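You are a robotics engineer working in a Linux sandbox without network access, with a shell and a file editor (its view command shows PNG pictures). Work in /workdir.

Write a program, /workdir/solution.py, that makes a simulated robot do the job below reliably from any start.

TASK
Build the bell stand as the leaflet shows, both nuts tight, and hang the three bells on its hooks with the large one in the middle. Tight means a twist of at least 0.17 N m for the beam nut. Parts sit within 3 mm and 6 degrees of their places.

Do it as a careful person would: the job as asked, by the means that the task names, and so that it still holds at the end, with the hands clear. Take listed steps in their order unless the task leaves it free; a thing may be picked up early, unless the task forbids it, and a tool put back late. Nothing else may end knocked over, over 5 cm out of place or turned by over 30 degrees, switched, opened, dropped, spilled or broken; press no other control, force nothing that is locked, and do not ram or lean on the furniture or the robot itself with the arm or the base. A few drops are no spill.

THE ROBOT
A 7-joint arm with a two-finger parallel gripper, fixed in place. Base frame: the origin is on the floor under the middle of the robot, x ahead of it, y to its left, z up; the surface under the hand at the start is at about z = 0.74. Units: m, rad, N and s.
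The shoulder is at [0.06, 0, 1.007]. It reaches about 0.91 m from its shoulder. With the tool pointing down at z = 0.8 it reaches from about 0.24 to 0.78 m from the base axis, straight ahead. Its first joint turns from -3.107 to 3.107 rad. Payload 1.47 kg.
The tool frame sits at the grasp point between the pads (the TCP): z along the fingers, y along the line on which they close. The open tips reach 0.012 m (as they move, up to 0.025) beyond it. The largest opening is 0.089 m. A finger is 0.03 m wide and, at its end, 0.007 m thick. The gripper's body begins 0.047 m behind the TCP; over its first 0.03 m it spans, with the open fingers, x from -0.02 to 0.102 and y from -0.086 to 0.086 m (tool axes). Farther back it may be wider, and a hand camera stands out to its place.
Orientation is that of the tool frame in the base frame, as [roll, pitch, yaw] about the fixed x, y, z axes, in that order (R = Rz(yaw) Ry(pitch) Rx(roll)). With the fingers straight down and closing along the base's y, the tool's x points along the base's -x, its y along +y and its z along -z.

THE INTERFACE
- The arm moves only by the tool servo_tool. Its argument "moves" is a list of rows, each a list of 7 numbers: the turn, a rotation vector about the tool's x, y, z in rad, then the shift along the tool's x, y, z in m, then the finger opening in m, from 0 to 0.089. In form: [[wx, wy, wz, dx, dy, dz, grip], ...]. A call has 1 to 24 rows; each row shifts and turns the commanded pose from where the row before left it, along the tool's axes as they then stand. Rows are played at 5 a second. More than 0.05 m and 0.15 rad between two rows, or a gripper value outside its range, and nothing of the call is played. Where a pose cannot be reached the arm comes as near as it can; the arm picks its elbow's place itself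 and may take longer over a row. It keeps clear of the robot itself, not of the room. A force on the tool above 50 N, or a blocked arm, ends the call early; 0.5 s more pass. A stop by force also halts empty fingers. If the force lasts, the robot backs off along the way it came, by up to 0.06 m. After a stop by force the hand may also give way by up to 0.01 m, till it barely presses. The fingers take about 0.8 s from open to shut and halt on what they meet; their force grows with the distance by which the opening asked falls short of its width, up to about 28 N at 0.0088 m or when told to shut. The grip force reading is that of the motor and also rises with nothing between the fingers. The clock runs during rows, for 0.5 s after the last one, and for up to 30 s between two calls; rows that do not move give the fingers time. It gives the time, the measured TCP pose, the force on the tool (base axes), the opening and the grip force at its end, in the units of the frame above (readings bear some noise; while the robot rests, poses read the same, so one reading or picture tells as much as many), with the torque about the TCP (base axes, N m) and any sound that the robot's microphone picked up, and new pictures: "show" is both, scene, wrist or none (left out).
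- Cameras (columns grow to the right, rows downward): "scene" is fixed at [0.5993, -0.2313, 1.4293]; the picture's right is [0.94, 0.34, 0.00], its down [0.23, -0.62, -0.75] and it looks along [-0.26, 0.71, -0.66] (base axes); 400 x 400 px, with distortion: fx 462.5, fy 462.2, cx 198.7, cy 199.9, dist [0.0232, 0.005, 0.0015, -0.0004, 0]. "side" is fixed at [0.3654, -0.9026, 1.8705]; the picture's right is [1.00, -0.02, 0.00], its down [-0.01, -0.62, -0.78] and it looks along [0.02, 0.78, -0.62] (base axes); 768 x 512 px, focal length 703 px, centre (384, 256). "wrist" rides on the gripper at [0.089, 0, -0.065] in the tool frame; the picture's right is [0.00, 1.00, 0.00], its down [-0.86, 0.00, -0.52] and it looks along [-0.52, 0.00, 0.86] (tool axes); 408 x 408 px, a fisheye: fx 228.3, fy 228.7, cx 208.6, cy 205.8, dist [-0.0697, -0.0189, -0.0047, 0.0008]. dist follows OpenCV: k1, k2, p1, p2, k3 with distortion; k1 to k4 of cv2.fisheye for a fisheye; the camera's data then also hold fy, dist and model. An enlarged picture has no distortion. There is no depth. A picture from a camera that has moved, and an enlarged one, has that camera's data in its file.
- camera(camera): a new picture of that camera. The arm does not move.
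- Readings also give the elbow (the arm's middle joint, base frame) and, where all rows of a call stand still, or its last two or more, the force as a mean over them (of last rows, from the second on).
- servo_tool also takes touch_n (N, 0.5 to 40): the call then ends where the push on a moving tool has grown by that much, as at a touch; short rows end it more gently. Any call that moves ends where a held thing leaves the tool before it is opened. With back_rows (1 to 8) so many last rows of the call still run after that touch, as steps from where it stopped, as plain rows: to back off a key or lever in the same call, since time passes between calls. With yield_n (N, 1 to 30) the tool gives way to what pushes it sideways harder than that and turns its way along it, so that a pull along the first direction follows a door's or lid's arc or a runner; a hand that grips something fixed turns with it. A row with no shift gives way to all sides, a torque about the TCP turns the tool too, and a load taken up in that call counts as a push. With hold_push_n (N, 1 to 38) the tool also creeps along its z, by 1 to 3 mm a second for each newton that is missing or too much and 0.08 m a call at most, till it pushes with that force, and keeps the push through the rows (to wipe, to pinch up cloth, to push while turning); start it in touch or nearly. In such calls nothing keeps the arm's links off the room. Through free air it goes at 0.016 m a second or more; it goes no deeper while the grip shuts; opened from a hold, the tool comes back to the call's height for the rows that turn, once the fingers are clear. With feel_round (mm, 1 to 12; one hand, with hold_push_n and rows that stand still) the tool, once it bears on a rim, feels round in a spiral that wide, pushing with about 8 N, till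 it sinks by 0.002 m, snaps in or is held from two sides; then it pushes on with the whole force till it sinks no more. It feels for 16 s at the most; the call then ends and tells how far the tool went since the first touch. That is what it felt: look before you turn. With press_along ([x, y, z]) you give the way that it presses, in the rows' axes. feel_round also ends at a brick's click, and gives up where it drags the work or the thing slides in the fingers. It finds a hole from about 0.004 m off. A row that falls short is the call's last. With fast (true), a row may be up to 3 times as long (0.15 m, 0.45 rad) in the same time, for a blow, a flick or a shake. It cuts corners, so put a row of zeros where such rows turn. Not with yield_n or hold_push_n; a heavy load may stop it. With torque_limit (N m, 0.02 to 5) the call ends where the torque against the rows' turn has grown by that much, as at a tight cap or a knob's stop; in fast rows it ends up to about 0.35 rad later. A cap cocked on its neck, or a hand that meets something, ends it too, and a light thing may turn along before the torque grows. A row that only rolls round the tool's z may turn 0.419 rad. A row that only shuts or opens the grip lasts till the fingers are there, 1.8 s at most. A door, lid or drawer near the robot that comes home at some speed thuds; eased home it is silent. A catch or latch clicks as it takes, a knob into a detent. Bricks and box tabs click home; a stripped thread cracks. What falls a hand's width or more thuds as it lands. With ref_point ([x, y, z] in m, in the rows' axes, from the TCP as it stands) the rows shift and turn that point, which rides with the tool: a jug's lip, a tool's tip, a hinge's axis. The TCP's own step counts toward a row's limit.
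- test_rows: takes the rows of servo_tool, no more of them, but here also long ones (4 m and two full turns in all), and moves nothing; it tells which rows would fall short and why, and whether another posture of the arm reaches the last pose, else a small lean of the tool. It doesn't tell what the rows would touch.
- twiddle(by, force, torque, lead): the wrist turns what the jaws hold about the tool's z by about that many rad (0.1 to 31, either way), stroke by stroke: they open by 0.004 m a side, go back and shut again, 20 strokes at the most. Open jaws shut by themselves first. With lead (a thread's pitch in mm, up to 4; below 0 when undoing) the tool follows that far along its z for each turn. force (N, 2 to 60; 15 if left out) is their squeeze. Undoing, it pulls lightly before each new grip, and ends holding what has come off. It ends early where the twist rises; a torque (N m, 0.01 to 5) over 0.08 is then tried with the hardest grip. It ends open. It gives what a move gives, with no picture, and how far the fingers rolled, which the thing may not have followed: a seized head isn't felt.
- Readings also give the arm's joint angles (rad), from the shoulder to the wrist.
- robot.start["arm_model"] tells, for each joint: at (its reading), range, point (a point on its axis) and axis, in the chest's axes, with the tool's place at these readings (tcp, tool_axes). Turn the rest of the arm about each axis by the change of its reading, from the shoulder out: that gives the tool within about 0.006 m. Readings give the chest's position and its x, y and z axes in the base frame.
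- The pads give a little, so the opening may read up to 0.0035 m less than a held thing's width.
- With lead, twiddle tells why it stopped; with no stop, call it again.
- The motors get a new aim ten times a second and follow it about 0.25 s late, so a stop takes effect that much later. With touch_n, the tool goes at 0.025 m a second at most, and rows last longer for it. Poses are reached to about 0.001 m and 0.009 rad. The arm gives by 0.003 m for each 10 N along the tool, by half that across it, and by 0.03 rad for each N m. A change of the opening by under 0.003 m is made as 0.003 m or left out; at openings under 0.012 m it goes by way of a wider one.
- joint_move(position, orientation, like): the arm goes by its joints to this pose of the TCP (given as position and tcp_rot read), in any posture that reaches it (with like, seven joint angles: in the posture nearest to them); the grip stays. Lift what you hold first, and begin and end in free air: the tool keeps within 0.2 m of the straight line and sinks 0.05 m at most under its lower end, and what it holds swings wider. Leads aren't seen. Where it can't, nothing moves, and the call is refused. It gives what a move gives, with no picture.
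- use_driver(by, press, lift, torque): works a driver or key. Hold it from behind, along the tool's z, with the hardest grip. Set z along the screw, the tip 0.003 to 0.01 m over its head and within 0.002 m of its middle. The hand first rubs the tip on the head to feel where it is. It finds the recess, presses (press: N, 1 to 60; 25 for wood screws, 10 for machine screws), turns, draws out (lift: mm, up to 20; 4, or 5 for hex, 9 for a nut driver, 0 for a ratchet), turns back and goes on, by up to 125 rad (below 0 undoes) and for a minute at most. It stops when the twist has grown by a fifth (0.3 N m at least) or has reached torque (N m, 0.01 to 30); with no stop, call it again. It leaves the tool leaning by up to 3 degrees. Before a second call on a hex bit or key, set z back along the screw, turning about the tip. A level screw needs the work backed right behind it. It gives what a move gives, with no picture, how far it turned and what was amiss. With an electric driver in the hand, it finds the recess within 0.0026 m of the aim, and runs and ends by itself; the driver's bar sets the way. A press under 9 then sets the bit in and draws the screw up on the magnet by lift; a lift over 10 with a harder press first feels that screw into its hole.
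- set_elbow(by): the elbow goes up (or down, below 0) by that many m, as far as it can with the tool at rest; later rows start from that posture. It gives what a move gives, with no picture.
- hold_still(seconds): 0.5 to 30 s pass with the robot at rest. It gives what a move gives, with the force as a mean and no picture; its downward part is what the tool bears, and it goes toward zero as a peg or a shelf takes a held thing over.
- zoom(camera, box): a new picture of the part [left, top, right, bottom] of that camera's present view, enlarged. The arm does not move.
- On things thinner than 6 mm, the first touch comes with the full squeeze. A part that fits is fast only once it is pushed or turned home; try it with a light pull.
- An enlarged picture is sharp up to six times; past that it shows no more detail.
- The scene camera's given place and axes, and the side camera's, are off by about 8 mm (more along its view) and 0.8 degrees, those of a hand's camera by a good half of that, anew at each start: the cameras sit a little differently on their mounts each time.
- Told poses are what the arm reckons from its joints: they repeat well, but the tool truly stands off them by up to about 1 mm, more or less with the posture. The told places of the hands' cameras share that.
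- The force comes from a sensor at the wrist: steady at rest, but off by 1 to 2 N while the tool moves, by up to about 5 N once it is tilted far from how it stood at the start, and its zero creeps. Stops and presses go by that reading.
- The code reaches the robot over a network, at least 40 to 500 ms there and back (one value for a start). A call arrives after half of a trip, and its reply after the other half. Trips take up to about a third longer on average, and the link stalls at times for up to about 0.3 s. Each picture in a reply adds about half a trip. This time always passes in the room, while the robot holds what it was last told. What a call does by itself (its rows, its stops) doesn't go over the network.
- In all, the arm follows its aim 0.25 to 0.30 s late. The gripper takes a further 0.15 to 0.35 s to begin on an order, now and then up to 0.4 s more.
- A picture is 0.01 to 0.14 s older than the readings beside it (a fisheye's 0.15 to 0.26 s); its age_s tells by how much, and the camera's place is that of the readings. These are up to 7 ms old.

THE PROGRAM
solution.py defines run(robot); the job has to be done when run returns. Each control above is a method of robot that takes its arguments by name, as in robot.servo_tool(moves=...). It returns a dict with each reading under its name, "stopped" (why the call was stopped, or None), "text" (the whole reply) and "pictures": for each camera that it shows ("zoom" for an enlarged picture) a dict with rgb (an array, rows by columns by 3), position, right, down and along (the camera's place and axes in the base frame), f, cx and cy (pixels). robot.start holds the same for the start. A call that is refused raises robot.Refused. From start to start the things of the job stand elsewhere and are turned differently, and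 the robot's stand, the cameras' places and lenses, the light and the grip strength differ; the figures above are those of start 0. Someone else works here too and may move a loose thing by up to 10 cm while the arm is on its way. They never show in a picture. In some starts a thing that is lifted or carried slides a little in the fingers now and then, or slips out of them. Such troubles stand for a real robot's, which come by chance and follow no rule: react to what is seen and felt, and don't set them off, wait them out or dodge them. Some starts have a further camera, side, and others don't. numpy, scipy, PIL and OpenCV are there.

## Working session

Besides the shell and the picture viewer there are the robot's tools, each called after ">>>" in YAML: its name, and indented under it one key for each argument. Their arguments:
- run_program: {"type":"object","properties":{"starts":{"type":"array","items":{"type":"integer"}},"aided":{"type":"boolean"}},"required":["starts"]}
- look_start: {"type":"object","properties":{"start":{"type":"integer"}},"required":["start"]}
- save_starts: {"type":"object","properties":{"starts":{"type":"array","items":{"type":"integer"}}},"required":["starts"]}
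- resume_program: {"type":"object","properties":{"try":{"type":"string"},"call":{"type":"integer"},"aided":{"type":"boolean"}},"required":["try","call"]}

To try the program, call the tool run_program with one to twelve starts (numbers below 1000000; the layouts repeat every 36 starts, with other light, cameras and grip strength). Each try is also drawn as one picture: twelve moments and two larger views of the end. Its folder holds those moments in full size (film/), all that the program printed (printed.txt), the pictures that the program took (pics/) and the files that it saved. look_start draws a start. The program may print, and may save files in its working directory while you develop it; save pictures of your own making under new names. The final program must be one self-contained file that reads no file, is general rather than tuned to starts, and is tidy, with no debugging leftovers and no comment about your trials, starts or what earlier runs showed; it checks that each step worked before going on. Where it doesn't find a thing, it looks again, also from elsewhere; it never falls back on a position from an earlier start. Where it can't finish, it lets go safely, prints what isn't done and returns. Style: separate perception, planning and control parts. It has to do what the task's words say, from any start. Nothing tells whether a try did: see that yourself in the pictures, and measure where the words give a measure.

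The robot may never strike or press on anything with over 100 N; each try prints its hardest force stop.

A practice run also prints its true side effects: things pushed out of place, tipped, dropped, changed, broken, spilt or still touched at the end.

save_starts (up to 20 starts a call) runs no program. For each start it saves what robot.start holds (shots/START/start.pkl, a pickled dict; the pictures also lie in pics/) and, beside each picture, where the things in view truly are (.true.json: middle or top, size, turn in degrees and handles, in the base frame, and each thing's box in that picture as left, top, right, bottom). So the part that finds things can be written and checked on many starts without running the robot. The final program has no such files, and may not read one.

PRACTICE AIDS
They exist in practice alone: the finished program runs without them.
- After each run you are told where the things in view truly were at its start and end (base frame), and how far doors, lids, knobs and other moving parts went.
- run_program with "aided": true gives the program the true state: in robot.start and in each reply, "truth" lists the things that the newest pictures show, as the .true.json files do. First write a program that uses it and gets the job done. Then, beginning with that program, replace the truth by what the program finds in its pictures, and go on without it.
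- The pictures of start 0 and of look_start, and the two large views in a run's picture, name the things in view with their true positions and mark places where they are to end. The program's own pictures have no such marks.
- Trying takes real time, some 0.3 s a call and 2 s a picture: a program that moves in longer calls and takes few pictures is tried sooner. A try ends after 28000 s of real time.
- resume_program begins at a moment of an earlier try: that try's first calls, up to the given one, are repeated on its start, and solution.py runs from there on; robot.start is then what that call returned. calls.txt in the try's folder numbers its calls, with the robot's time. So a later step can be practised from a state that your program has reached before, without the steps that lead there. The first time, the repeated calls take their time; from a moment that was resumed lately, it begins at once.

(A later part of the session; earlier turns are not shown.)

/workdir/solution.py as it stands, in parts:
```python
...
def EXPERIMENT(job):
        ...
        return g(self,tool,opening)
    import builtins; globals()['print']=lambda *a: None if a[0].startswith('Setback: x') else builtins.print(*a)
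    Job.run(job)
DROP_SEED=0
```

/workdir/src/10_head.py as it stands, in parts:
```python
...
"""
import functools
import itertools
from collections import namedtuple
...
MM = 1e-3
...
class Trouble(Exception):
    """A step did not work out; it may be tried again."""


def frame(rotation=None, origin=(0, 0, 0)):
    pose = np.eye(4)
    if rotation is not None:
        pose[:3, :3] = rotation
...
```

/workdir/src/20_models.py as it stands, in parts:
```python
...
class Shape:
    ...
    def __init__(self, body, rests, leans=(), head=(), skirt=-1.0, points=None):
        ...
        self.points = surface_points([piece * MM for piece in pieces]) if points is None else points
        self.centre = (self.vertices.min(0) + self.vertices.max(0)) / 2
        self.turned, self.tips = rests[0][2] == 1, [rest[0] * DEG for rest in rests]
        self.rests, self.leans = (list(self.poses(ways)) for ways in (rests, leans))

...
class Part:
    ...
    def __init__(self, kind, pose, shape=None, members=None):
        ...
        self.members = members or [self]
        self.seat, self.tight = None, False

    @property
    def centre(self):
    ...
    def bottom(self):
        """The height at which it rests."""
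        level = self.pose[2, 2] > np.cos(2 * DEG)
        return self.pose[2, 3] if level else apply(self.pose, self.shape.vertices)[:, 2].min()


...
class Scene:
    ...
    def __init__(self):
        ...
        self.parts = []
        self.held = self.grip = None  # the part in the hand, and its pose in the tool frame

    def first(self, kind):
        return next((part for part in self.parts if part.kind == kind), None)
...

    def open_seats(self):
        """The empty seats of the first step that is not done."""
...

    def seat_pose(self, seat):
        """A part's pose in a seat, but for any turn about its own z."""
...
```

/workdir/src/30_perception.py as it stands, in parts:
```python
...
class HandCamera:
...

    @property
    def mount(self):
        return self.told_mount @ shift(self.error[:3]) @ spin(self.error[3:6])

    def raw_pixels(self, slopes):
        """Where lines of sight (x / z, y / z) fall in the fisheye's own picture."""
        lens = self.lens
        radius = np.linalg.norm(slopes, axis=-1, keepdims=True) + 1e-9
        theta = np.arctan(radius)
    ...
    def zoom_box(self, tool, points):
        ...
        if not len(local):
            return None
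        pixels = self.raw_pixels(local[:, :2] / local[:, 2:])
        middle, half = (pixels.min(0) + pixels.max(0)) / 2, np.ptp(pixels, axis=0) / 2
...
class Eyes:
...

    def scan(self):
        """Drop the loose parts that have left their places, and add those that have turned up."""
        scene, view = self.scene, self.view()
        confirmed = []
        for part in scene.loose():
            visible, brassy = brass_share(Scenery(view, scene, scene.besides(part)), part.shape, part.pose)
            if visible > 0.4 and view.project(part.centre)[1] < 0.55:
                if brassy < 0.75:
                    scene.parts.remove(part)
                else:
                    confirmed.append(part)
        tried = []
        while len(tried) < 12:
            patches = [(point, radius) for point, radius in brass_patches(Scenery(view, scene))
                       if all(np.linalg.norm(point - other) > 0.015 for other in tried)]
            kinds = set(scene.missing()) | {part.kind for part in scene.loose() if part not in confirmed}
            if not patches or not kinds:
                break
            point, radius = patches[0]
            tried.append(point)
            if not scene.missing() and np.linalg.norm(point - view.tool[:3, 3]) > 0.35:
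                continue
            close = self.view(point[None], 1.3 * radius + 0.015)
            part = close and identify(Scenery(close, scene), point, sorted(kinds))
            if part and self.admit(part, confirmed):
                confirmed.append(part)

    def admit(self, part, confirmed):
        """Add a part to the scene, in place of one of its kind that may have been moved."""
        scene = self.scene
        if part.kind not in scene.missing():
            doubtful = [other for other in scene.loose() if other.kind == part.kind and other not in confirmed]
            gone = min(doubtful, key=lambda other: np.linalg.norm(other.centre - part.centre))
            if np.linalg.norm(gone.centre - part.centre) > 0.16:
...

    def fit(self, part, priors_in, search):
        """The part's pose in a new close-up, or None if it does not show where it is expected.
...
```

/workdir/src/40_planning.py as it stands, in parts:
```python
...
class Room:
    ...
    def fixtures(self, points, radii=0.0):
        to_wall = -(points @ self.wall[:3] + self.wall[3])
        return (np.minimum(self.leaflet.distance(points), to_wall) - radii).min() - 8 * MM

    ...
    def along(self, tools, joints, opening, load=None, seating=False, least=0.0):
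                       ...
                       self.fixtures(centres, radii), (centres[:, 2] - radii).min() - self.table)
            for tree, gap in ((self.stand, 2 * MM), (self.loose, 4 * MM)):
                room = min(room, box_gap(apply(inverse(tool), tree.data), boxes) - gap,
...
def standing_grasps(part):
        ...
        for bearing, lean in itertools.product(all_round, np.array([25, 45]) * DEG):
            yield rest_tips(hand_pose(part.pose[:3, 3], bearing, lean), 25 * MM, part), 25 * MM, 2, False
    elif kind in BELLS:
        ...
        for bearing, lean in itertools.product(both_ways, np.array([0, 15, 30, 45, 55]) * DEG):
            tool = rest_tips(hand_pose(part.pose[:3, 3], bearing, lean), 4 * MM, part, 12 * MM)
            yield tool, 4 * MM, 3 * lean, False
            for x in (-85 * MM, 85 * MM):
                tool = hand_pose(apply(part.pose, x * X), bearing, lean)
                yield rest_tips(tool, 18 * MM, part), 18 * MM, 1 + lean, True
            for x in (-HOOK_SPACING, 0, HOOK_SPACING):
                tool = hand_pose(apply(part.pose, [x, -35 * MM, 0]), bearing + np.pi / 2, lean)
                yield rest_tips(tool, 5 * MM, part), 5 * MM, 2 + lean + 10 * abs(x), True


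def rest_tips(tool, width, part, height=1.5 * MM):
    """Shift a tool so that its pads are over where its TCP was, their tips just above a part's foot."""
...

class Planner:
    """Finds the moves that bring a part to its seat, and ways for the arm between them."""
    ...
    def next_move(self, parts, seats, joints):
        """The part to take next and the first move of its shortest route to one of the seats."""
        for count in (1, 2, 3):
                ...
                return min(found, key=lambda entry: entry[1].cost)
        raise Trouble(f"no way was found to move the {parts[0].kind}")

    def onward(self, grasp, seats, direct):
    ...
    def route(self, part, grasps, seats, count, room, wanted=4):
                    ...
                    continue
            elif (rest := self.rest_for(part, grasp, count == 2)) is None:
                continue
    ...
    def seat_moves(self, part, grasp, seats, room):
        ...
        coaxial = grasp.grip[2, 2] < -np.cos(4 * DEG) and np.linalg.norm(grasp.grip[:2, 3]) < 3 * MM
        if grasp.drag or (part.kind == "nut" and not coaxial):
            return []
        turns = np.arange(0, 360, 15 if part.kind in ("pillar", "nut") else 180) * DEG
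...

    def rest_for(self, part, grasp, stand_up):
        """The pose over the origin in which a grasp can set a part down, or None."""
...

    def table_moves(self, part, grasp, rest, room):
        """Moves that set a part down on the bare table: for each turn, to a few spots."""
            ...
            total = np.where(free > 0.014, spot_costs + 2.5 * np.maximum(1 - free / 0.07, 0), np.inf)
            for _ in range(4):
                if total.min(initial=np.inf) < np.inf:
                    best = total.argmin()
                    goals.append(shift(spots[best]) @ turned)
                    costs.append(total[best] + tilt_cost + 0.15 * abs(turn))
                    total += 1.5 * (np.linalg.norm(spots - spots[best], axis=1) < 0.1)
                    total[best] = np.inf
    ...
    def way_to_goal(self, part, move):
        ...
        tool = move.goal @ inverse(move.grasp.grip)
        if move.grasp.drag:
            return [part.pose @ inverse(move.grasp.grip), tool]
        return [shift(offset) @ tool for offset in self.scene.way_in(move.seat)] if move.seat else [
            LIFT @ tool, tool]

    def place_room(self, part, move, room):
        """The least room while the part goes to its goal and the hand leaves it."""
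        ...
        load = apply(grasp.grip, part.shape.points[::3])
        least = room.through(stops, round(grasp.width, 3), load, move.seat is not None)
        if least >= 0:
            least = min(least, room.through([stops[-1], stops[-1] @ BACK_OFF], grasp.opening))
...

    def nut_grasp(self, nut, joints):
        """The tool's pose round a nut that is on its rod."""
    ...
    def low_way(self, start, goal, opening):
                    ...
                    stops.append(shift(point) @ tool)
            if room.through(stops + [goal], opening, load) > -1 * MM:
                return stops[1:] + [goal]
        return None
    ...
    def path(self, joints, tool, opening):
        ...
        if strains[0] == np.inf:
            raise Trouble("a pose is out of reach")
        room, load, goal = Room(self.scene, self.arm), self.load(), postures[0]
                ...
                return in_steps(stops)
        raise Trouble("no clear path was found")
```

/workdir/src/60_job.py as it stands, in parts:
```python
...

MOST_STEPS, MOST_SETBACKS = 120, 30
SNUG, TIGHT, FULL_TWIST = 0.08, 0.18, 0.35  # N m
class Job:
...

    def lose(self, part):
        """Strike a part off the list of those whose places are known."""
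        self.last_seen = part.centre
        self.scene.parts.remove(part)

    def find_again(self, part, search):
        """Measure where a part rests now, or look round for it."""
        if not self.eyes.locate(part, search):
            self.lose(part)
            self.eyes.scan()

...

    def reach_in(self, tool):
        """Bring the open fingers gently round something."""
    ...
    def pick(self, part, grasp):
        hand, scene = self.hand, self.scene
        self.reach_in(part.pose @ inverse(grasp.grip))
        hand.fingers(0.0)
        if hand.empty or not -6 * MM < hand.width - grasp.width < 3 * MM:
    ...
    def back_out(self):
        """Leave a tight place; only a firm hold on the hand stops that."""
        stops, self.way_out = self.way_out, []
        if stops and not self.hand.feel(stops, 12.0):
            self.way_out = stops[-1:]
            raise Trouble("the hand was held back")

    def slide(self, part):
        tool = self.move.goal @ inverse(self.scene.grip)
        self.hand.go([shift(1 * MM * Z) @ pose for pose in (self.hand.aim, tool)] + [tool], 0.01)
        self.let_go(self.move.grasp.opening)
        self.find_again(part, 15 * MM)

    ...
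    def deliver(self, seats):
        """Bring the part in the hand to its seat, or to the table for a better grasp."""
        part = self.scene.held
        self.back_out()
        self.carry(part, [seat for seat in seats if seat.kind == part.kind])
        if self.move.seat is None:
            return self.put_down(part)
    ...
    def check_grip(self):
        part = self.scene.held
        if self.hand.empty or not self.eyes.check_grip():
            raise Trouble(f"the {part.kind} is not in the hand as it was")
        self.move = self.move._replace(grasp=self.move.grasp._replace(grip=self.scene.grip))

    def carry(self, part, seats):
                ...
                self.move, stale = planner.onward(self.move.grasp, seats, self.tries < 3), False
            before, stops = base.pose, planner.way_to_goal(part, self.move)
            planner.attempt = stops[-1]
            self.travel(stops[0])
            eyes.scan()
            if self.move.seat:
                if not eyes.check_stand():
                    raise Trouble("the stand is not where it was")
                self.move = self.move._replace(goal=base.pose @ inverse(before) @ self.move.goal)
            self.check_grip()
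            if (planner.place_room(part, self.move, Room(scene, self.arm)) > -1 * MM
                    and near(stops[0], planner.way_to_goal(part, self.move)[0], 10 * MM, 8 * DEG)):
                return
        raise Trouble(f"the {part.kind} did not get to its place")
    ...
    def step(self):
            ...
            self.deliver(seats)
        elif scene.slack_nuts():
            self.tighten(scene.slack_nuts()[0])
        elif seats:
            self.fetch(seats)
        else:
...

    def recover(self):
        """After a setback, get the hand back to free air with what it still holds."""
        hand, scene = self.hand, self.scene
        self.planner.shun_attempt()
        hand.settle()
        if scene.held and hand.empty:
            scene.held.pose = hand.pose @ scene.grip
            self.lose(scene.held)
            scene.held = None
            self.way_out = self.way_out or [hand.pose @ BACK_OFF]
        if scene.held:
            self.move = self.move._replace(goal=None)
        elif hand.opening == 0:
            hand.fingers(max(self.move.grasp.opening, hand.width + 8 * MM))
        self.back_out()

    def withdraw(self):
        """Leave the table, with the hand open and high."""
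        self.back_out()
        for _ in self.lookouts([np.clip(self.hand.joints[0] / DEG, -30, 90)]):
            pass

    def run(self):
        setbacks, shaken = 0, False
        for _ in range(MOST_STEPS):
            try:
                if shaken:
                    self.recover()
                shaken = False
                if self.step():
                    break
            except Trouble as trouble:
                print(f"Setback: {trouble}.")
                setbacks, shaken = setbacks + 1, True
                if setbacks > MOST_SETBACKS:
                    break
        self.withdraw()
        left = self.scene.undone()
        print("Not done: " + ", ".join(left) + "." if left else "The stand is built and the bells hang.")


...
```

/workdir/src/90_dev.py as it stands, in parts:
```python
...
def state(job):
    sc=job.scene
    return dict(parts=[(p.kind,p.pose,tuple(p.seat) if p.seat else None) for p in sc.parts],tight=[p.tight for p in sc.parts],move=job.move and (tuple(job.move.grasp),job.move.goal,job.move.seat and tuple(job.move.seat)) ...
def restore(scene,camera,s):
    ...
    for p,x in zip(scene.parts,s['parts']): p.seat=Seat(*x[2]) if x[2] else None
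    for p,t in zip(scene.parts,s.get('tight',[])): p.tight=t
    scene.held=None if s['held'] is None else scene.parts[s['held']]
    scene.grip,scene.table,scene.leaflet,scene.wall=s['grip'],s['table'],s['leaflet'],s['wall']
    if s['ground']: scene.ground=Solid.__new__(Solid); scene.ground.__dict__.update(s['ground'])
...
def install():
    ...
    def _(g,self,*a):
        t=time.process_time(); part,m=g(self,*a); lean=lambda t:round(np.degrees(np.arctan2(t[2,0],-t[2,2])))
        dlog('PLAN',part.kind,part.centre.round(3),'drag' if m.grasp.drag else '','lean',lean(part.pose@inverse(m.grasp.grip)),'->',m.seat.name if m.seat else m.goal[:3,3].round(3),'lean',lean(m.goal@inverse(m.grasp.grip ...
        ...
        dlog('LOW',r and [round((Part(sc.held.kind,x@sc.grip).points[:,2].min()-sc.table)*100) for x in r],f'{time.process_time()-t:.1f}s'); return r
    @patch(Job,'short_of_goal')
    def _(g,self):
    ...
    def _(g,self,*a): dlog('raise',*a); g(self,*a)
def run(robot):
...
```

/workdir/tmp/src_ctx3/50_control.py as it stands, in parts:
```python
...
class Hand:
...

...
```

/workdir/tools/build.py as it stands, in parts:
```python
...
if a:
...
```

```bash
cd /workdir && export OPENBLAS_NUM_THREADS=1 && cat > tmp/e1.py <<'E'
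exec(open('/workdir/tools/sub.py').read())
sub('10_head.py','''    """A step did not work out; it may be tried again."""
''','''    """A step did not work out; it may be tried again."""


class NoWay(Trouble):
    """The arm cannot get to a pose; nothing has moved."""
''')
sub('20_models.py',
'''        self.centre = (self.vertices.min(0) + self.vertices.max(0)) / 2
''','''        self.centre = (self.vertices.min(0) + self.vertices.max(0)) / 2
        self.radius = np.linalg.norm(self.vertices - self.centre, axis=1).max()
''',
'''        self.seat, self.tight = None, False
''','''        self.seat, self.tight = None, False
        self.examined = False  # whether its pose comes from several sides at once
''',
'''    @property
    def upright(self):
        return self.pose[2, 2] > np.cos(20 * DEG)
''','''    @property
    def tip(self):
        return angle_between(Z, self.pose[:3, 2])

    @property
    def upright(self):
        return self.tip < 20 * DEG
''',
'''        level = self.pose[2, 2] > np.cos(2 * DEG)
        return self.pose[2, 3] if level else apply(self.pose, self.shape.vertices)[:, 2].min()
''','''        return self.pose[2, 3] if self.tip < 2 * DEG else apply(self.pose, self.shape.vertices)[:, 2].min()
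''',
'''        self.held = self.grip = None  # the part in the hand, and its pose in the tool frame
''','''        self.held = self.grip = None  # the part in the hand, and its pose in the tool frame
        self.last_seen = {}  # for a kind, where one of it was when it went missing
''',
'''    def open_seats(self):''','''    def lose(self, part):
        """Strike a part off the list of those whose places are known."""
        self.parts.remove(part)
        self.last_seen[part.kind] = part.centre

    def open_seats(self):''',
'''    def seat_pose(self, seat):''','''    def settled(self, part):
        """A part's pose, set level and onto the table or the plate where it is nearly so."""
        level = Part(part.kind, tipped(part.pose, 0) if part.tip < 2.5 * DEG else part.pose, part.shape)
        gap = min((floor - level.bottom for floor in (self.table, self.table + PLATE_TOP)), key=abs)
        return shift(gap * Z) @ level.pose if abs(gap) < 3 * MM else level.pose

    def is_seated(self, pose, seat):
        """Whether a part at a pose is in a seat; a nut may still be high on its thread."""
        misses = apply(pose - self.seat_pose(seat), np.outer([0.5, 1.5], SHAPES[seat.kind].centre * Z))
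        if seat.kind == "nut":
            misses[:, 2] -= np.clip(misses[:, 2], 0, THREAD)
        return np.linalg.norm(misses, axis=1).max() < (6 if seat.kind in BELLS else 3.5) * MM

    def seat_pose(self, seat):''')

between('30_perception.py','    def scan(self):','    def admit(','''    def scan(self):
        """Drop the loose parts that have left their places, and add those that have turned up.

        Returns the places of brass that could not be made out.
        """
        scene, view = self.scene, self.view()
        confirmed, tried, unexplained = [], [], []
        for part in scene.loose():
            visible, brassy = brass_share(Scenery(view, scene, scene.besides(part)), part.shape, part.pose)
            if visible > 0.4 and view.project(part.centre)[1] < 0.55:
                if brassy < 0.75 and not (part.examined and brassy > 0.4):
                    scene.lose(part)
                else:
                    confirmed.append(part)
        while len(tried) < 12:
            patches = [(point, radius) for point, radius in brass_patches(Scenery(view, scene))
                       if all(np.linalg.norm(point - other) > 0.015 for other in tried)]
            kinds = set(scene.missing()) | {part.kind for part in scene.loose() if part not in confirmed}
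            if not patches or not kinds:
                break
            point, radius = patches[0]
            tried.append(point)
            if not scene.missing() and np.linalg.norm(point - view.tool[:3, 3]) > 0.35:
                continue
            close = self.view(point[None], 1.3 * radius + 0.015)
            part = close and identify(Scenery(close, scene), point, sorted(kinds))
            if part and self.admit(part, confirmed):
                confirmed.append(part)
            else:
                unexplained.append(point)
        return unexplained

''')
between('30_perception.py','    def fit(self, part, priors_in, search):',None,'''    def examine(self, views, part, place, radius):
        """Fit a part to views from several sides, however it lies round a place.

        Returns the share of its outline that has edges there.
        """
        scene = self.scene
        sceneries = [Scenery(view, scene, scene.besides(part)) for view in views if view]
        if len(sceneries) < 2:
            return 0.0
        poses = sweep(sceneries, part.shape, scene.landing_spots(part.kind, place, radius))
        poses += [scene.seat_pose(seat) @ spin(turn * Z) for seat in scene.open_seats()
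                  for turn in (0, np.pi) if seat.kind == part.kind]
        agreement, pose = free_fit(sceneries, part, poses + [part.pose] * part.examined)
        if pose is not None:
            part.pose, part.examined = pose, True
            part.pose = scene.settled(part)
        return agreement

    def fit(self, part, priors_in, search, needed=0.65, margin=0.05):
        """The part's pose in a new close-up, or None if it does not show where it is expected.

        priors_in gives the likely poses for a view. Small changes are tried first, and a larger
        one has to fit better by a margin.
        """
        view = self.view(part.points[::10], search + 4 * MM)
        if view is None:
            return None
        scenery, best = Scenery(view, self.scene, self.scene.besides(part)), None
        priors = priors_in(view)
        for prior, reach in [(priors[0], 1.5 * MM), (priors[0], 5 * MM)] + [(p, search) for p in priors]:
            pose, matches = fit_pose([scenery], part.shape, prior, reach)
            agreement, count = support(matches)
            if agreement > needed and count > 20 and brass_share(scenery, part.shape, pose)[1] > 0.8:
                best, needed = pose, agreement + margin
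            if needed > 0.88 + margin:
                break
        return best

    def locate(self, part, search=6 * MM, needed=0.65):
        """Measure where a part rests. Returns whether it was found."""
        prior = resting_prior(part.shape, self.scene.settled(part))
        pose = self.fit(part, lambda view: [prior], search, needed)
        if pose is not None and part.kind == "base":
            self.scene.move_base(pose)
        if pose is not None:
            part.pose = pose
        return pose is not None

    def check_stand(self):
        """Measure where the stand is. Returns whether it was found."""
        return self.locate(self.scene.whole_stand())

    def check_seat(self, part):
        """Measure a part on the stand. Returns whether it sits as it should."""
        seat = self.scene.seat_pose(part.seat)
        pose = self.fit(part, lambda view: seated_priors(part, seat), 4 * MM)
        if pose is None or not self.scene.is_seated(pose, part.seat):
            return False
        part.pose = seat if part.kind == "pillar" else pose
        return True

    def check_grip(self):
        """Measure how the held part lies in the hand, if it can be made out there."""
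        scene, part = self.scene, self.scene.held
        self.hand.settle()
        part.pose = self.hand.pose @ scene.grip
        pose = self.fit(part, lambda view: held_priors(part.pose, view.tool), 10 * MM, margin=0.1)
        if pose is not None:
            part.pose, scene.grip = pose, scene.grip @ inverse(part.pose) @ pose
''')

sub('40_planning.py',
'for tree, gap in ((self.stand, 2 * MM), (self.loose, 4 * MM)):','for tree, gap in ((self.stand, 1 * MM), (self.loose, 3 * MM)):',
'''        return (np.minimum(self.leaflet.distance(points), to_wall) - radii).min() - 8 * MM''',
'''        return (np.minimum(self.leaflet.distance(points), to_wall) - radii).min() - 6 * MM''',
'''        if grasp.drag or (part.kind == "nut" and not coaxial):
            return []''','''        from_above = grasp.grip[2, 2] < -np.cos(52 * DEG)
        if grasp.drag or not {"nut": coaxial, "pillar": from_above}.get(part.kind, True):
            return []''',
'''            elif (rest := self.rest_for(part, grasp, count == 2)) is None:''',
'''            elif (rest := self.rest_for(part, grasp, count == 2, 0.0 if seats else 0.03)) is None:''',
'''            raise Trouble("a pose is out of reach")''','''            raise NoWay("a pose is out of reach")''',
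'''        raise Trouble("no clear path was found")''','''        raise NoWay("no clear path was found")''',
'''            if room.through(stops + [goal], opening, load) > -1 * MM:
                return stops[1:] + [goal]''','''            stops.append(goal)
            if min(room.through(stops[:2], opening), room.through(stops[1:], opening, load)) > -1 * MM:
                return stops[1:]''',
'''        if move.grasp.drag:
            return [part.pose @ inverse(move.grasp.grip), tool]
        return [shift(offset) @ tool for offset in self.scene.way_in(move.seat)] if move.seat else [
            LIFT @ tool, tool]''','''        if move.grasp.drag:
            start = shift(1 * MM * Z) @ part.pose @ inverse(move.grasp.grip)
            return [start, shift((start[2, 3] - tool[2, 3]) * Z) @ tool, tool]
        if move.seat:
            return [shift(offset) @ tool for offset in self.scene.way_in(move.seat)]
        return [LIFT @ tool, tool]''',
'''        least = room.through(stops, round(grasp.width, 3), load, move.seat is not None)
''','''        width, least = round(grasp.width, 3), np.inf
        if grasp.drag:  # the part may touch something where it starts
            share = min(0.03 / (np.linalg.norm(stops[1][:3, 3] - stops[0][:3, 3]) + 1e-6), 1)
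            start, stops[0] = stops[0], blend(*stops[:2], share)
            least = room.through([start, stops[0]], width)
        least = min(least, room.through(stops, width, load, move.seat is not None))
''',
'''        """The part to take next and the first move of its shortest route to one of the seats."""''',
'''        """The part to take next and the first move of its shortest route to a seat, or None."""''',
'''        raise Trouble(f"no way was found to move the {parts[0].kind}")
''','''        return None
''')
between('40_planning.py','def rest_tips(','class Planner:','''def rest_tips(tool, width, floor):
    """Shift a tool so that its pads are over where its TCP was, their tips just above a floor."""
    tips = np.array([(x, 0, fingertip(width)) for x in (-15 * MM, 15 * MM)]) @ tool[:3, :3].T
    low = tips[tips[:, 2].argmin()]
    anchor = tips.mean(0) + min(1, 2.5 * np.hypot(*tool[:2, 2])) * (low - tips.mean(0))
    return shift([-anchor[0], -anchor[1], floor + 1.5 * MM - tool[2, 3] - low[2]]) @ tool


WAISTS = {"pillar": [(45, 21), (68, 19), (22, 21), (95, 19)], "nut": [(11, 25)],  # height, width
          "small bell": [(18, 29)], "large bell": [(22, 38)]}


def lying_grasps(part):
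    """(tool, width, cost, drag) for a part on its side: across a waist, or end to end."""
    axis = part.pose[:3, 2]
    toward_foot = azimuth(-axis)
    for rank, (height, width) in enumerate(np.array(WAISTS[part.kind]) * MM):
        waist = apply(part.pose, height * Z)
        floor = max(part.bottom, waist[2] - width / 2 - 3 * MM)
        for way, lean in itertools.product((0, np.pi), np.array([-30, -15, 0, 15, 30, 45, 60]) * DEG):
            tool = rest_tips(hand_pose(waist, toward_foot + way, lean), width, floor)
            tips = apply(inverse(part.pose) @ tool, [(x * MM, 0, fingertip(width)) for x in (-15, 15)])
            if tool[:3, 2] @ axis < -0.1:
                tool = shift(max(2 * MM - tips[:, 2].min(), 0) * unit(axis * (1, 1, 0))) @ tool
            yield tool, width, 1.5 * rank + abs(lean), False
    if part.kind == "nut":
        for way, skew, lean in itertools.product((-90, 90), (0, -20, 20), (0, 20, 35, 50)):
            tool = hand_pose(part.centre, toward_foot + (way + skew) * DEG, lean * DEG)
            yield rest_tips(tool, 34 * MM, part.bottom), 34 * MM, 2 + (lean + 4 * abs(skew)) * DEG, True


''')
sub('40_planning.py',
'''            yield rest_tips(hand_pose(part.pose[:3, 3], bearing, lean), 25 * MM, part), 25 * MM, 2, False''',
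'''            tool = hand_pose(part.pose[:3, 3], bearing, lean)
            yield rest_tips(tool, 25 * MM, part.bottom), 25 * MM, 2, False''',
'''            tool = rest_tips(hand_pose(part.pose[:3, 3], bearing, lean), 4 * MM, part, 12 * MM)
''','''            tool = rest_tips(hand_pose(part.pose[:3, 3], bearing, lean), 4 * MM, part.pose[2, 3] + 10.5 * MM)
''',
'''rest_tips(tool, 18 * MM, part)''','''rest_tips(tool, 18 * MM, part.bottom)''',
'''rest_tips(tool, 5 * MM, part)''','''rest_tips(tool, 5 * MM, part.bottom)''')
between('40_planning.py','    def rest_for(','    def table_moves(','''    def rest_for(self, part, grasp, stand_up, fall):
        """The pose over the origin in which a grasp can set a part down, or None.

        Where the hand cannot go low enough, the part may be left to fall so far.
        """
        if grasp.drag:
            tips = [part.tip] * (part.upright or not stand_up)
        elif stand_up or part.upright:
            tips = {"pillar": [0], "beam": [0], "nut": [0, 12 * DEG]}.get(part.kind, [0, 12 * DEG, 24 * DEG])
        else:
            tips = [part.shape.tips[1]]
        for tip in tips:
            rest = Part(part.kind, tipped(part.pose, tip))
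            pose = shift([*-rest.centre[:2], self.scene.table - rest.bottom]) @ rest.pose
            lack = -table_room((pose @ inverse(grasp.grip))[None], grasp.opening, self.scene.table)[0]
            if lack < fall:
                return shift(max(lack + 0.1 * MM, 0) * Z) @ pose
        return None

''')
sub('40_planning.py','''    def nut_grasp(self, nut, joints):''','''    def nudge(self, part):
        """The poses between which the shut fingertips roll a lying part toward the open, or None.

        The part goes half as far as the fingers, and so crosses their tips.
        """
        room, options = Room(self.scene, self.arm, part), []
        axis = unit(part.pose[:3, 2] * (1, 1, 0) + 1e-9 * X)
        for way in (np.cross(Z, axis), np.cross(axis, Z), axis, -axis):
            need = self.way_to_open(part, way, room)
            for along, behind, turn in itertools.product((0, -0.02, 0.02), (10, 3, -4), (0, np.pi)):
                if need is None or abs(along) > part.shape.radius / 2:
                    continue
                spot = part.centre + along * axis - behind * MM * way
                tool = hand_pose(spot, azimuth(way) + turn)
                under = np.abs(apply(inverse(tool), part.points)[:, :2]) < (15 * MM, 7 * MM)
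                tool[2, 3] = part.points[under.all(1), 2].max(initial=0) + fingertip(0)
                travel = min(need, (behind + 11) * MM)
                end = shift(2 * travel * way) @ tool
                if room.through([tool @ BACK_OFF, tool, end, end @ BACK_OFF], 0.0) > -1 * MM:
                    options.append((need / travel + self.solve([tool])[1][0], tool, end))
        return min(options, key=lambda option: option[0])[1:] if options else None

    def way_to_open(self, part, way, room):
        """How far a part has to go one way till there is room to grasp it, or None."""
        for distance in np.arange(1, 8) * 12 * MM:
            moved = Part(part.kind, shift(distance * way) @ part.pose)
            raised = moved.points + 4 * MM * Z
            if room.for_load(raised) < min(room.for_load(part.points + 4 * MM * Z), 0) - 1 * MM:
                break
            if any(self.pick_room(moved, grasp, room) > 3 * MM for grasp in self.grasps(moved)[:20]):
                return distance
        return None

    def nut_grasp(self, nut, joints):''')

sub('50_control.py','raise Trouble(f"{control} was refused: {refusal}") from None','raise NoWay(f"{control} was refused: {refusal}") from None',
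'def feel_round(self, reach=5 * MM):','def feel_round(self, reach):')

between('60_job.py','MOST_STEPS, MOST_SETBACKS','    def reach_in(','''MOST_STEPS, MOST_SETBACKS = 200, 14  # in all, and since a part last went into its seat
SNUG, TIGHT, FULL_TWIST = 0.08, 0.18, 0.35  # N m


class Job:
    """Goes through the leaflet's steps, and checks each before it begins the next."""

    def __init__(self, robot):
        self.scene, self.hand, self.arm = Scene(), Hand(robot), Arm(robot.start)
        self.eyes, self.planner = Eyes(robot, self.hand, self.scene), Planner(self.scene, self.arm)
        self.move = None  # what is being done with the part in the hand
        self.tries = 0  # how often it has been offered to its seat
        self.way_out = []  # poses that lead from a tight place back to free air

    # ---- getting about

    def travel(self, tool, opening=OPEN):
        """Go to a pose in free air on a clear path; an empty hand arrives so far open."""
        hand, planner = self.hand, self.planner
        if not self.scene.held:
            hand.fingers(min(opening, hand.opening))
            self.follow(planner.path(hand.joints, tool, round(max(hand.width, opening), 3)), tool)
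            hand.fingers(opening)
        elif stops := planner.low_way(hand.aim, tool, round(hand.width, 3)):
            hand.go(stops)
        else:
            self.follow(planner.path(hand.joints, tool, round(hand.width, 3)), tool)

    def follow(self, postures, tool):
        for pose, joints in zip([*self.arm.forward(np.array(postures))[0][:-1], tool], postures):
            self.hand.swing(pose, joints)

    def lookouts(self, bearings):
        """Go from pose to pose high over the table, for a wide view on each bearing."""
        for bearing in np.array(bearings) * DEG:
            tool = hand_pose(self.arm.shoulder + 0.47 * heading(bearing) + 0.075 * Z, bearing, 28 * DEG)
            with contextlib.suppress(NoWay):
                if self.scene.leaflet is None:
                    self.follow(in_steps([self.hand.joints, self.arm.solve([tool])[0][0]]), tool)
                else:
                    self.travel(tool)
                yield

    def looks_at(self, point, count, distance=0.3):
        """Go to poses from which the camera sees a point, each from another side."""
        options, chosen = self.planner.viewpoints(point, distance, self.hand.joints), []
        while options and len(chosen) < count:
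            novelty = [min((np.linalg.norm(turn_between(tool, other) * (2, 2, 1)) for other in chosen),
                           default=0) for tool in options]
            tool = options.pop(np.argmax(novelty))
            with contextlib.suppress(NoWay):
                self.travel(tool)
                chosen.append(tool)
                yield

    # ---- finding the things

    def survey(self):
        """Find the leaflet and the base, calibrate the camera on the base, and find the parts."""
        hand, eyes, scene = self.hand, self.eyes, self.scene
        if scene.leaflet is None:
            hand.go([shift(max(scene.table + 0.35 - hand.pose[2, 3], 0) * Z) @ hand.pose], 0.04)
        views = []
        for bearings in ([85, 55, 25, -5], [-30, 10, 40, 70, 100]):
            views += [eyes.view() for _ in self.lookouts(bearings)]
            if eyes.size_up(views):
                break
        else:
            raise Trouble("the leaflet or the base was not found")
        base = scene.first("base")
        closer = [eyes.view(base.points[::10], 0.02) for _ in self.looks_at(base.centre - 0.03 * Z, 6, 0.33)]
        if not eyes.calibrate(closer):
            raise Trouble("the camera could not be calibrated")
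        scene.leaflet = find_leaflet(views, scene.table)
        scene.wall = find_wall(views, scene.leaflet)
        self.search()
        scene.mark_ground()

    def search(self):
        """Look for missing parts: where they were last seen, over the whole table, at odd places."""
        scene, odd_places = self.scene, []
        while scene.last_seen:
            self.hunt(*scene.last_seen.popitem())
        for _ in self.lookouts([-5, 25, 55, 85, 100, 70, 40, 10, -30] if scene.missing() else []):
            odd_places += self.eyes.scan()
            if not scene.missing():
                return
        places = [apply(scene.first("base").pose, [x, 0, 0.05]) for x in (-0.08, 0.08)]
        for place in odd_places:
            if all(np.linalg.norm((place - other)[:2]) > 0.1 for other in places):
                places.insert(-2, place)
        for place, kind in itertools.product(places[-6:], scene.missing()):
            self.hunt(kind, place)

    def hunt(self, kind, place):
        """Look round a place for a missing part, which may lean on another or be in a seat."""
        scene, part = self.scene, Part(kind, np.eye(4))
        if kind in scene.missing() and self.examine(part, place):
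            part.seat = next((seat for seat in scene.open_seats()
                              if seat.kind == kind and scene.is_seated(part.pose, seat)), None)
            scene.parts.append(part)

    def examine(self, part, place):
        """Measure a part from several sides, first widely round a place. Returns whether it is there."""
        span = np.array([place, [*place[:2], self.scene.table]])
        for radius, needed in ((0.13, 0.55), (0.025, 0.66)):
            size = radius + part.shape.radius
            views = [self.eyes.view(span, size) for _ in self.looks_at(span.mean(0), 4, 0.22 + size / 3)]
            if self.eyes.examine(views, part, span[0], radius) < needed:
                return False
            span = part.centre[None]
        return True

    def find_stand(self):
        """Look for the stand round where it was."""
        stand = self.scene.whole_stand()
        if not self.examine(stand, stand.centre):
            raise Trouble("the stand was not found")
        self.scene.move_base(stand.pose)

    def find_again(self, part, search):
        """Measure where a part rests that the hand has just left, or look round for it."""
        if not self.eyes.locate(part, search):
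            self.scene.lose(part)
            self.eyes.scan()

    # ---- taking a part

    def fetch(self):
        """Take up the next part, or move it to where it can be taken."""
        scene, planner = self.scene, self.planner
        self.search()
        seats = scene.open_seats()
        parts = [part for part in scene.loose() if part.kind in {seat.kind for seat in seats}]
        if scene.slack_nuts() or not seats:
            return
        if not parts:
            raise Trouble(f"no {seats[0].kind} was found")
        plan = planner.next_move(parts, seats, self.hand.joints)
        if plan is None:
            return self.roll_out(parts)
        part, self.move = plan
        grasp = self.move.grasp
        if (self.come_to(part, part.pose @ inverse(grasp.grip), grasp.opening)
                and planner.pick_room(part, grasp, Room(scene, self.arm, part)) > -1 * MM):
            self.pick(part, grasp)
            if grasp.drag:
                self.slide(part)

    def come_to(self, part, tool, opening):
        """Bring the hand before a pose at a part. Returns whether the part is still as it was."""
        scene, before, known = self.scene, part.pose, len(self.scene.parts)
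        self.planner.attempt = tool
        self.travel(tool @ BACK_OFF, opening)
        self.eyes.scan()
        if part in scene.parts and not self.eyes.locate(part, needed=0.83) and not part.examined:
            scene.lose(part)
        return (part in scene.parts and len(scene.parts) >= known
                and near(before, part.pose, 12 * MM, 15 * DEG))

    def roll_out(self, parts):
        """Roll a part that lies too close to something for the fingers to get round it."""
        hand = self.hand
        part, stops = next(((part, stops) for part in parts
                            if not part.upright and (stops := self.planner.nudge(part))), (None, None))
        if part is None:
            for part in parts:
                self.scene.lose(part)
            raise Trouble(f"no way was found to move the {part.kind}")
        before = part.pose
        if not self.come_to(part, stops[0], 0.0):
            return
        start, end = (shift(part.pose[:3, 3] - before[:3, 3]) @ stop for stop in stops)
        part.examined, self.way_out = False, [start @ BACK_OFF]
        hand.go([shift(0.01 * Z) @ start])
        if hand.feel([shift(-4 * MM * Z) @ start], 2.0):
            raise Trouble(f"the fingers missed the {part.kind}")
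        way = end[:3, 3] - start[:3, 3]
        hand.line([shift(way) @ hand.aim], 3 * MM, hold_push_n=4.0)
        hand.aim = hand.pose
        self.way_out = [hand.aim @ BACK_OFF]
        self.back_out()
        part.pose = shift(way / 2) @ part.pose
        self.find_again(part, 15 * MM)

''')
sub('60_job.py',
'''        hand, scene = self.hand, self.scene
        self.reach_in(part.pose @ inverse(grasp.grip))''','''        hand, scene = self.hand, self.scene
        part.examined = False
        self.reach_in(part.pose @ inverse(grasp.grip))''',
'''        """Leave a tight place; only a firm hold on the hand stops that."""
        stops, self.way_out = self.way_out, []
        if stops and not self.hand.feel(stops, 12.0):
            self.way_out = stops[-1:]
            raise Trouble("the hand was held back")
''','''        """Leave a tight place; only a firm hold on the hand or a slip stops that."""
        stops, self.way_out = self.way_out, []
        if stops and not self.hand.feel(stops, 12.0):
            self.way_out = stops[-1:]
            raise Trouble(f"the arm stopped: {self.hand.reading['stopped']}")
''',
'''        tool = self.move.goal @ inverse(self.scene.grip)
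        self.hand.go([shift(1 * MM * Z) @ pose for pose in (self.hand.aim, tool)] + [tool], 0.01)
        self.let_go(self.move.grasp.opening)
''','''        *level, down = self.planner.way_to_goal(part, self.move)
        if self.hand.feel(level, 10.0):
            self.hand.feel([down], 3.0)
        self.let_go(self.move.grasp.opening)
''',
'''        part = self.scene.held
        if self.hand.empty or not self.eyes.check_grip():
            raise Trouble(f"the {part.kind} is not in the hand as it was")
''','''        self.eyes.check_grip()
        if self.hand.empty:
            raise Trouble(f"the {self.scene.held.kind} has left the hand")
''',
'''            before, stops = base.pose, planner.way_to_goal(part, self.move)
            planner.attempt = stops[-1]
            self.travel(stops[0])
            eyes.scan()
            if self.move.seat:
                if not eyes.check_stand():
                    raise Trouble("the stand is not where it was")
                self.move = self.move._replace(goal=base.pose @ inverse(before) @ self.move.goal)
            self.check_grip()
            if (planner.place_room(part, self.move, Room(scene, self.arm)) > -1 * MM
                    and near(stops[0], planner.way_to_goal(part, self.move)[0], 10 * MM, 8 * DEG)):
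''','''            before, stops = base.pose, planner.way_to_goal(part, self.move)
            planner.attempt = stops[-1]
            self.travel(stops[0])
            eyes.scan()
            if self.move.seat:
                if not eyes.check_stand():
                    self.find_stand()
                self.move = self.move._replace(goal=base.pose @ inverse(before) @ self.move.goal)
            self.check_grip()
            if (planner.place_room(part, self.move, Room(scene, self.arm)) > -1 * MM
                    and near(self.hand.aim, planner.way_to_goal(part, self.move)[0], 10 * MM, 8 * DEG)):
''',
'''        for _ in range(4):
            hand.feel([shift(-(self.short_of_goal() + 4 * MM) * Z) @ hand.aim], 5.0)
            if self.start_thread() if part.kind == "nut" else self.short_of_goal() < 2.5 * MM:
                return
            hand.feel_round()
''','''        at_tip = ROD_TOP - SEAT_HEIGHT[part.kind] - 4 * MM
        for attempt in range(5):
            if attempt:
                hand.feel_round((5 if self.short_of_goal() > at_tip else 2.5) * MM)
            hand.feel([shift(-(self.short_of_goal() + 4 * MM) * Z) @ hand.aim], 5.0)
            if self.start_thread() if part.kind == "nut" else self.short_of_goal() < 2.5 * MM:
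                return
''',
'''        self.lose(part)
        raise Trouble(f"the {part.seat.name} is not in its place")''','''        self.find_stand()
        if not self.eyes.check_seat(part):
            self.scene.lose(part)
            raise Trouble(f"the {part.seat.name} is not in its place")''',
'''            self.fetch(seats)''','''            self.fetch()''')
between('60_job.py','    def recover(self):',None,'''    def recover(self):
        """After a setback, get the hand back to free air, with its part if that comes along."""
        hand, scene = self.hand, self.scene
        self.planner.shun_attempt()
        hand.settle()
        if scene.held:
            self.move = self.move._replace(goal=None)
            with contextlib.suppress(Trouble):
                if not hand.empty:
                    return self.back_out()
            hand.settle()
            scene.held.pose = hand.pose @ scene.grip
            scene.lose(scene.held)
            scene.held, self.way_out = None, [hand.pose @ BACK_OFF]
        if not hand.empty:
            hand.fingers(min(hand.width + 14 * MM, OPEN))
        with contextlib.suppress(Trouble):
            self.back_out()
        self.way_out = []

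    def withdraw(self):
        """Put down what is still held, and leave the table with the hand open and high."""
        self.recover()
        if self.scene.held:
            self.deliver([])
        next(self.lookouts([np.clip(self.hand.joints[0] / DEG, -30, 90), 30]), None)
        return True

    def persist(self, action, most_setbacks):
        """Repeat an action till it tells that it is done, or meets too many setbacks in a row."""
        setbacks, shaken, least_left = 0, False, np.inf
        for _ in range(MOST_STEPS):
            try:
                if shaken:
                    self.recover()
                shaken = False
                if action():
                    return
            except Exception as trouble:
                print(f"Setback: {trouble}.")
                left = len(self.scene.undone())
                setbacks, shaken = setbacks + 1 if left >= least_left else 1, True
                least_left = min(left, least_left)
                if setbacks > most_setbacks:
                    return

    def run(self):
        self.persist(self.step, MOST_SETBACKS)
        self.persist(self.withdraw, 3)
        left = self.scene.undone()
        print("Not done: " + ", ".join(left) + "." if left else "The stand is built and the bells hang.")


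def run(robot):
    Job(robot).run()
''')
sub('10_head.py','import functools\n','import contextlib\nimport functools\n')
# dev
sub('90_dev.py',"last_seen=job.last_seen,","last_seen=dict(sc.last_seen),examined=[p.examined for p in sc.parts],",
"job.last_seen=s.get('last_seen')","job.scene.last_seen=s['last_seen'] if isinstance(s['last_seen'],dict) else {}",
"    for p,t in zip(scene.parts,s.get('tight',[])): p.tight=t\n","    for p,t in zip(scene.parts,s.get('tight',[])): p.tight=t\n    for p,t in zip(scene.parts,s.get('examined',[])): p.examined=t\n",
"t=time.process_time(); part,m=g(self,*a); lean=","t=time.process_time(); r=g(self,*a)\n        if r is None: dlog('PLAN none',f'{time.process_time()-t:.1f}s'); return r\n        part,m=r; lean=",
"    @patch(Job,'short_of_goal')","""    @patch(Eyes,'examine')
    def _(g,self,views,part,place,radius):
        t=time.process_time(); r=g(self,views,part,place,radius); b=self.scene.first('base').pose
        for k,v in enumerate(views[:2]):
            if v: dsave(f'ex{k} {part.kind}',v,[part] if r else [])
        dlog('EXAMINE',part.kind,radius,len(views),round(r,2),r and versus(part.kind,part.pose),'rel',(apply(inverse(b),part.centre)*1e3).round(),f'{time.process_time()-t:.1f}s')
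        if radius<.1 or r<.55: print(f'[{DEV.calls}] ex',part.kind,round(r,2),(apply(inverse(b),part.centre)*1e3).round().astype(int).tolist(),round(part.tip/DEG))
        return r
    @patch(Planner,'nudge')
    def _(g,self,part):
        t=time.process_time(); r=g(self,part); dlog('NUDGE',r and (r[0][:3,3].round(3),(r[1]-r[0])[:3,3].round(3)),f'{time.process_time()-t:.1f}s'); return r
    @patch(Job,'persist')
    def _(g,self,action,most):
        def act():
            try: return action()
            except Trouble: raise
            except Exception: dlog('BUG',traceback.format_exc()); print(traceback.format_exc()[-500:]); raise SystemExit
        return g(self,act,most)
    @patch(Job,'short_of_goal')""",
"global MOST_SETBACKS; MOST_SETBACKS=8","global MOST_SETBACKS; MOST_SETBACKS=6",
"def run(robot):\n","import builtins\ndef print(*a): builtins.print(*((f'[{DEV.calls}]',a[0][9:70].replace('the arm stopped: ','')) if a[0].startswith('Setback') else a))\ndef run(robot):\n")
E
python3 tmp/e1.py && python3 tools/build.py dev && cat tools/kin2.py && python3 -m pyflakes solution.py 2>/dev/null | head
```

```text
2546 lines
exec(open('/workdir/tools/kin.py').read().split("def dry(")[0])
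def dry(st,sc,draw=None):
    arm=Arm(st); pl=Planner(sc,arm); q=arm.home.copy(); out=[]; T=time.time(); tot=np.zeros(2)
    for step in STEPS:
        while True:
            seats=[x for x in step if not sc.in_seat(x)]
            if not seats: break
            parts=[p for p in sc.loose() if p.kind in {x.kind for x in seats}]
            try:
                part,mv=pl.next_move(parts,seats,q); tool=part.pose@inverse(mv.grasp.grip)
                pl.path(q,tool@BACK_OFF,mv.grasp.opening); stops=pl.way_to_goal(part,mv); info=''
                if not mv.grasp.drag:
                    sc.held,sc.grip=part,mv.grasp.grip
                    w=pl.low_way(LIFT@tool,stops[0],round(mv.grasp.width,3))
                    if w is None: pl.path(arm.solve([LIFT@tool])[0][0],stops[0],round(mv.grasp.width,3)); info='NOLOW'
                    else:
                        ps=[Part(part.kind,x@sc.grip) for x in straight_way([LIFT@tool]+w,0.005,1)]; h=np.array([p.points[:,2].min()-sc.table for p in ps]); c=np.array([p.centre for p in ps]); ds=np.linalg.norm(np.diff(c,axis=0),axis=1)
                        info=f'{ds.sum()*100:.0f}/{ds[h[1:]>.04].sum()*100:.0f}'; tot+=(ds.sum(),ds[h[1:]>.04].sum())
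                    sc.held=None
            except Trouble as e:
                out.append(f'!!!FAIL {seats[0].kind} {e}'); return out,time.time()-T
            out.append(f"{part.kind[:2]}{'D' if mv.grasp.drag else ''}{'' if mv.seat else 'T'}:{info}")
            part.pose=mv.goal if mv.seat else pl.at_rest(mv.goal); part.seat=mv.seat; q=arm.solve([stops[-1]@BACK_OFF])[0][0]
            if len(out)>20: return out+['!!!LOOP'],0
    return out+[str(tot.round(2))],time.time()-T
for s in map(int,sys.argv[1:]):
    st,sc=layout(s); o,t=dry(st,sc); print(s,' '.join(o),round(t),flush=True)
```

```bash
cd /workdir && export OPENBLAS_NUM_THREADS=1 && cat > tmp/e2.py <<'E'
exec(open('/workdir/tools/sub.py').read())
sub('10_head.py','''    """The arm cannot get to a pose; nothing has moved."""
''','''    """The arm cannot get to a pose; nothing has moved."""


class NotFound(Trouble):
    """A whole search was in vain."""
''')
sub('30_perception.py','poses + [part.pose] * part.examined','poses + [part.pose]')
sub('60_job.py','Part(kind, np.eye(4))','Part(kind, shift(place))',
'''raise Trouble("the leaflet or the base was not found")''','''raise NotFound("the leaflet or the base was not found")''',
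'''raise Trouble("the stand was not found")''','''raise NotFound("the stand was not found")''',
'''        self.search()
        seats = scene.open_seats()
        parts = [part for part in scene.loose() if part.kind in {seat.kind for seat in seats}]
        if scene.slack_nuts() or not seats:
            return
        if not parts:
            raise Trouble(f"no {seats[0].kind} was found")
''','''        seats = scene.open_seats()
        parts = [part for part in scene.loose() if part.kind in {seat.kind for seat in seats}]
        if not parts:
            missing = scene.missing()
            self.search()
            if scene.missing() == missing and seats[0].kind not in {part.kind for part in scene.loose()}:
                raise NotFound(f"no {seats[0].kind} was found")
            return
''',
'''        elif scene.slack_nuts():
''','''        elif scene.last_seen:
            self.search()
        elif scene.slack_nuts():
''',
'''        """Leave a tight place; only a firm hold on the hand or a slip stops that."""
        stops, self.way_out = self.way_out, []
        if stops and not self.hand.feel(stops, 12.0):
            self.way_out = stops[-1:]
            raise Trouble(f"the arm stopped: {self.hand.reading['stopped']}")
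''','''        """Leave a tight place, unless something has a firm hold on the hand."""
        stops, self.way_out = self.way_out, []
        if stops and not self.hand.feel(stops, 12.0) and "force" in self.hand.reading["stopped"]:
            self.way_out = stops[-1:]
            raise Trouble("the hand was held back")
''',
'''                if not eyes.check_stand():
                    self.find_stand()
''','''                if stale := not eyes.check_stand():
                    self.find_stand()
                    continue
''')
between('60_job.py','    def persist(','    def run(self)','''    def persist(self, action, patience):
        """Repeat an action till it tells that it is done, or till setbacks wear the patience out."""
        left, shaken, least_undone = patience, False, len(self.scene.undone())
        for _ in range(MOST_STEPS):
            try:
                if shaken:
                    self.recover()
                shaken = False
                if action():
                    return
            except Exception as trouble:
                print(f"Setback: {trouble}.")
                left, shaken = left - (5 if isinstance(trouble, NotFound) else 1), True
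                if left <= 0:
                    return
            if len(self.scene.undone()) < least_undone:
                left, least_undone = patience, len(self.scene.undone())

''')
sub('60_job.py','MOST_STEPS, MOST_SETBACKS = 200, 14 ','MOST_STEPS, MOST_SETBACKS = 200, 15 ')
sub('90_dev.py','MOST_SETBACKS=6','MOST_SETBACKS=8')
E
python3 tmp/e2.py && cat > exp/drops.py <<'E'
# practice: open the fingers on purpose somewhere on the high part of a carry, to exercise the recovery
DROP_P=0.6; DROP_KINDS=('pillar','beam','nut','small bell','large bell'); SKIP_TIGHT=True; DROP_MAX=1; DROP_SEED=0
def EXPERIMENT(job):
    rng=np.random.default_rng(int(abs(job.hand.pose[:3,3]).sum()*1e4)+DROP_SEED); sc=job.scene; hand=job.hand; done={}
    if SKIP_TIGHT:
        @patch(Job,'tighten')
        def _(g,self,nut): nut.tight=True
    @patch(Job,'travel')
    def _(g,self,tool,*a):
        p=sc.held
        if p and self.move.seat and p.kind in DROP_KINDS and done.get(p.kind,0)<DROP_MAX and rng.random()<DROP_P and (w:=self.planner.low_way(hand.aim,tool,round(hand.width,3))):
            w=list(straight_way([hand.aim]+w,0.02,0.12))[1:]+[tool]; hs=[Part(p.kind,x@sc.grip).points[:,2].min()-sc.table for x in w]
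            high=[k for k,h in enumerate(hs) if h>.05]
            if not high: return g(self,tool,*a)
            k=max(rng.choice(high)-2,1); done[p.kind]=done.get(p.kind,0)+1
            hand.go(w[:k]); hand.opening=min(hand.width+.025,OPEN); hand.line(w[k:k+3]); hand.call('hold_still',seconds=3.0); hand.fingers(0.0)
            if not hand.empty: return g(self,tool,*a)
            raise Trouble(f"DROP {p.kind} {(apply(inverse(sc.first('base').pose),Part(p.kind,hand.pose@sc.grip).centre)*1e3).round().astype(int).tolist()}")
        return g(self,tool,*a)
    Job.run(job)
E
python3 tools/build.py dev && time python3 tools/kin2.py 0 2 3 11 13; grep -rhoE "\| stopped[^|]*" runs/0{18,19,20}*/log.txt | cut -c1-130 | sort | uniq -c
```

```text
2554 lines
0 pi:36/17 pi:31/16 be:57/15 nuT:16/0 nu:40/24 nuT:3/0 nuT:5/0 nu:26/18 sm:24/5 la:24/4 sm:27/5 [2.88 1.04] 7
2 pi:28/16 pi:58/16 be:54/18 nuT:13/0 nu:27/18 nuT:2/0 nuT:5/0 nu:44/31 la:30/18 sm:13/7 sm:9/5 [2.83 1.29] 8
3 pi:29/16 pi:37/16 be:42/16 nuT:11/0 nu:55/19 nuT:20/0 nu:29/18 la:21/4 sm:50/5 sm:48/5 [3.42 0.99] 6
      1 | stopped in row 1: the force on the tool changed by as much as was asked; the commanded pose now lies on the row's line, as far a
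      6 | stopped in row 3: it sank and bears again, or is held from two sides; the commanded pose is now the measured one
      1 | stopped in row 3: the force on the tool changed by as much as was asked; the commanded pose now lies on the row's line, as far a
      1 | stopped in row 3: the force on the tool passed its limit at 50 N (the readings are from after the stop); the commanded pose is n
      1 | stopped in row 6: the force on the tool changed by as much as was asked; the commanded pose now lies on the row's line, as far a
      1 | stopped: it turns too hard, or the strokes slip, at about 0.27 N m
      2 | stopped: it turns too hard, or the strokes slip, at about 0.29 N m
      1 | stopped: it turns too hard, or the strokes slip, at about 0.31 N m
      1 | stopped: it turns too hard, or the strokes slip, at about 0.33 N m
      1 | stopped: the held thing left the tool; the commanded pose is now the measured one
     24 | stopped: the twist at the wrist rose to the torque asked forTraceback (most recent call last):
  File "/workdir/tools/kin2.py", line 27, in <module>
    st,sc=layout(s); o,t=dry(st,sc); print(s,' '.join(o),round(t),flush=True)
                         ~~~^^^^^^^
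  File "/workdir/tools/kin2.py", line 10, in dry
    part,mv=pl.next_move(parts,seats,q); tool=part.pose@inverse(mv.grasp.grip)
            ~~~~~~~~~~~~^^^^^^^^^^^^^^^
  File "/workdir/src/40_planning.py", line 280, in next_move
    move = self.route(part, grasps, fitting, count, room)
  File "/workdir/src/40_planning.py", line 316, in route
    elif (rest := self.rest_for(part, grasp, count == 2, 0.0 if seats else 0.03)) is None:
                  ~~~~~~~~~~~~~^^^^^^^^^^^^^^^^^^^^^^^^^^^^^^^^^^^^^^^^^^^^^^^^^
  File "/workdir/src/40_planning.py", line 377, in rest_for
    tips = [part.tip] * (part.upright or not stand_up)
           ~~~~~~~~~~~^~~~~~~~~~~~~~~~~~~~~~~~~~~~~~~~
TypeError: can't multiply sequence by non-int of type 'numpy.bool'

real	0m23.854s
user	0m22.779s
sys	0m0.945s
```

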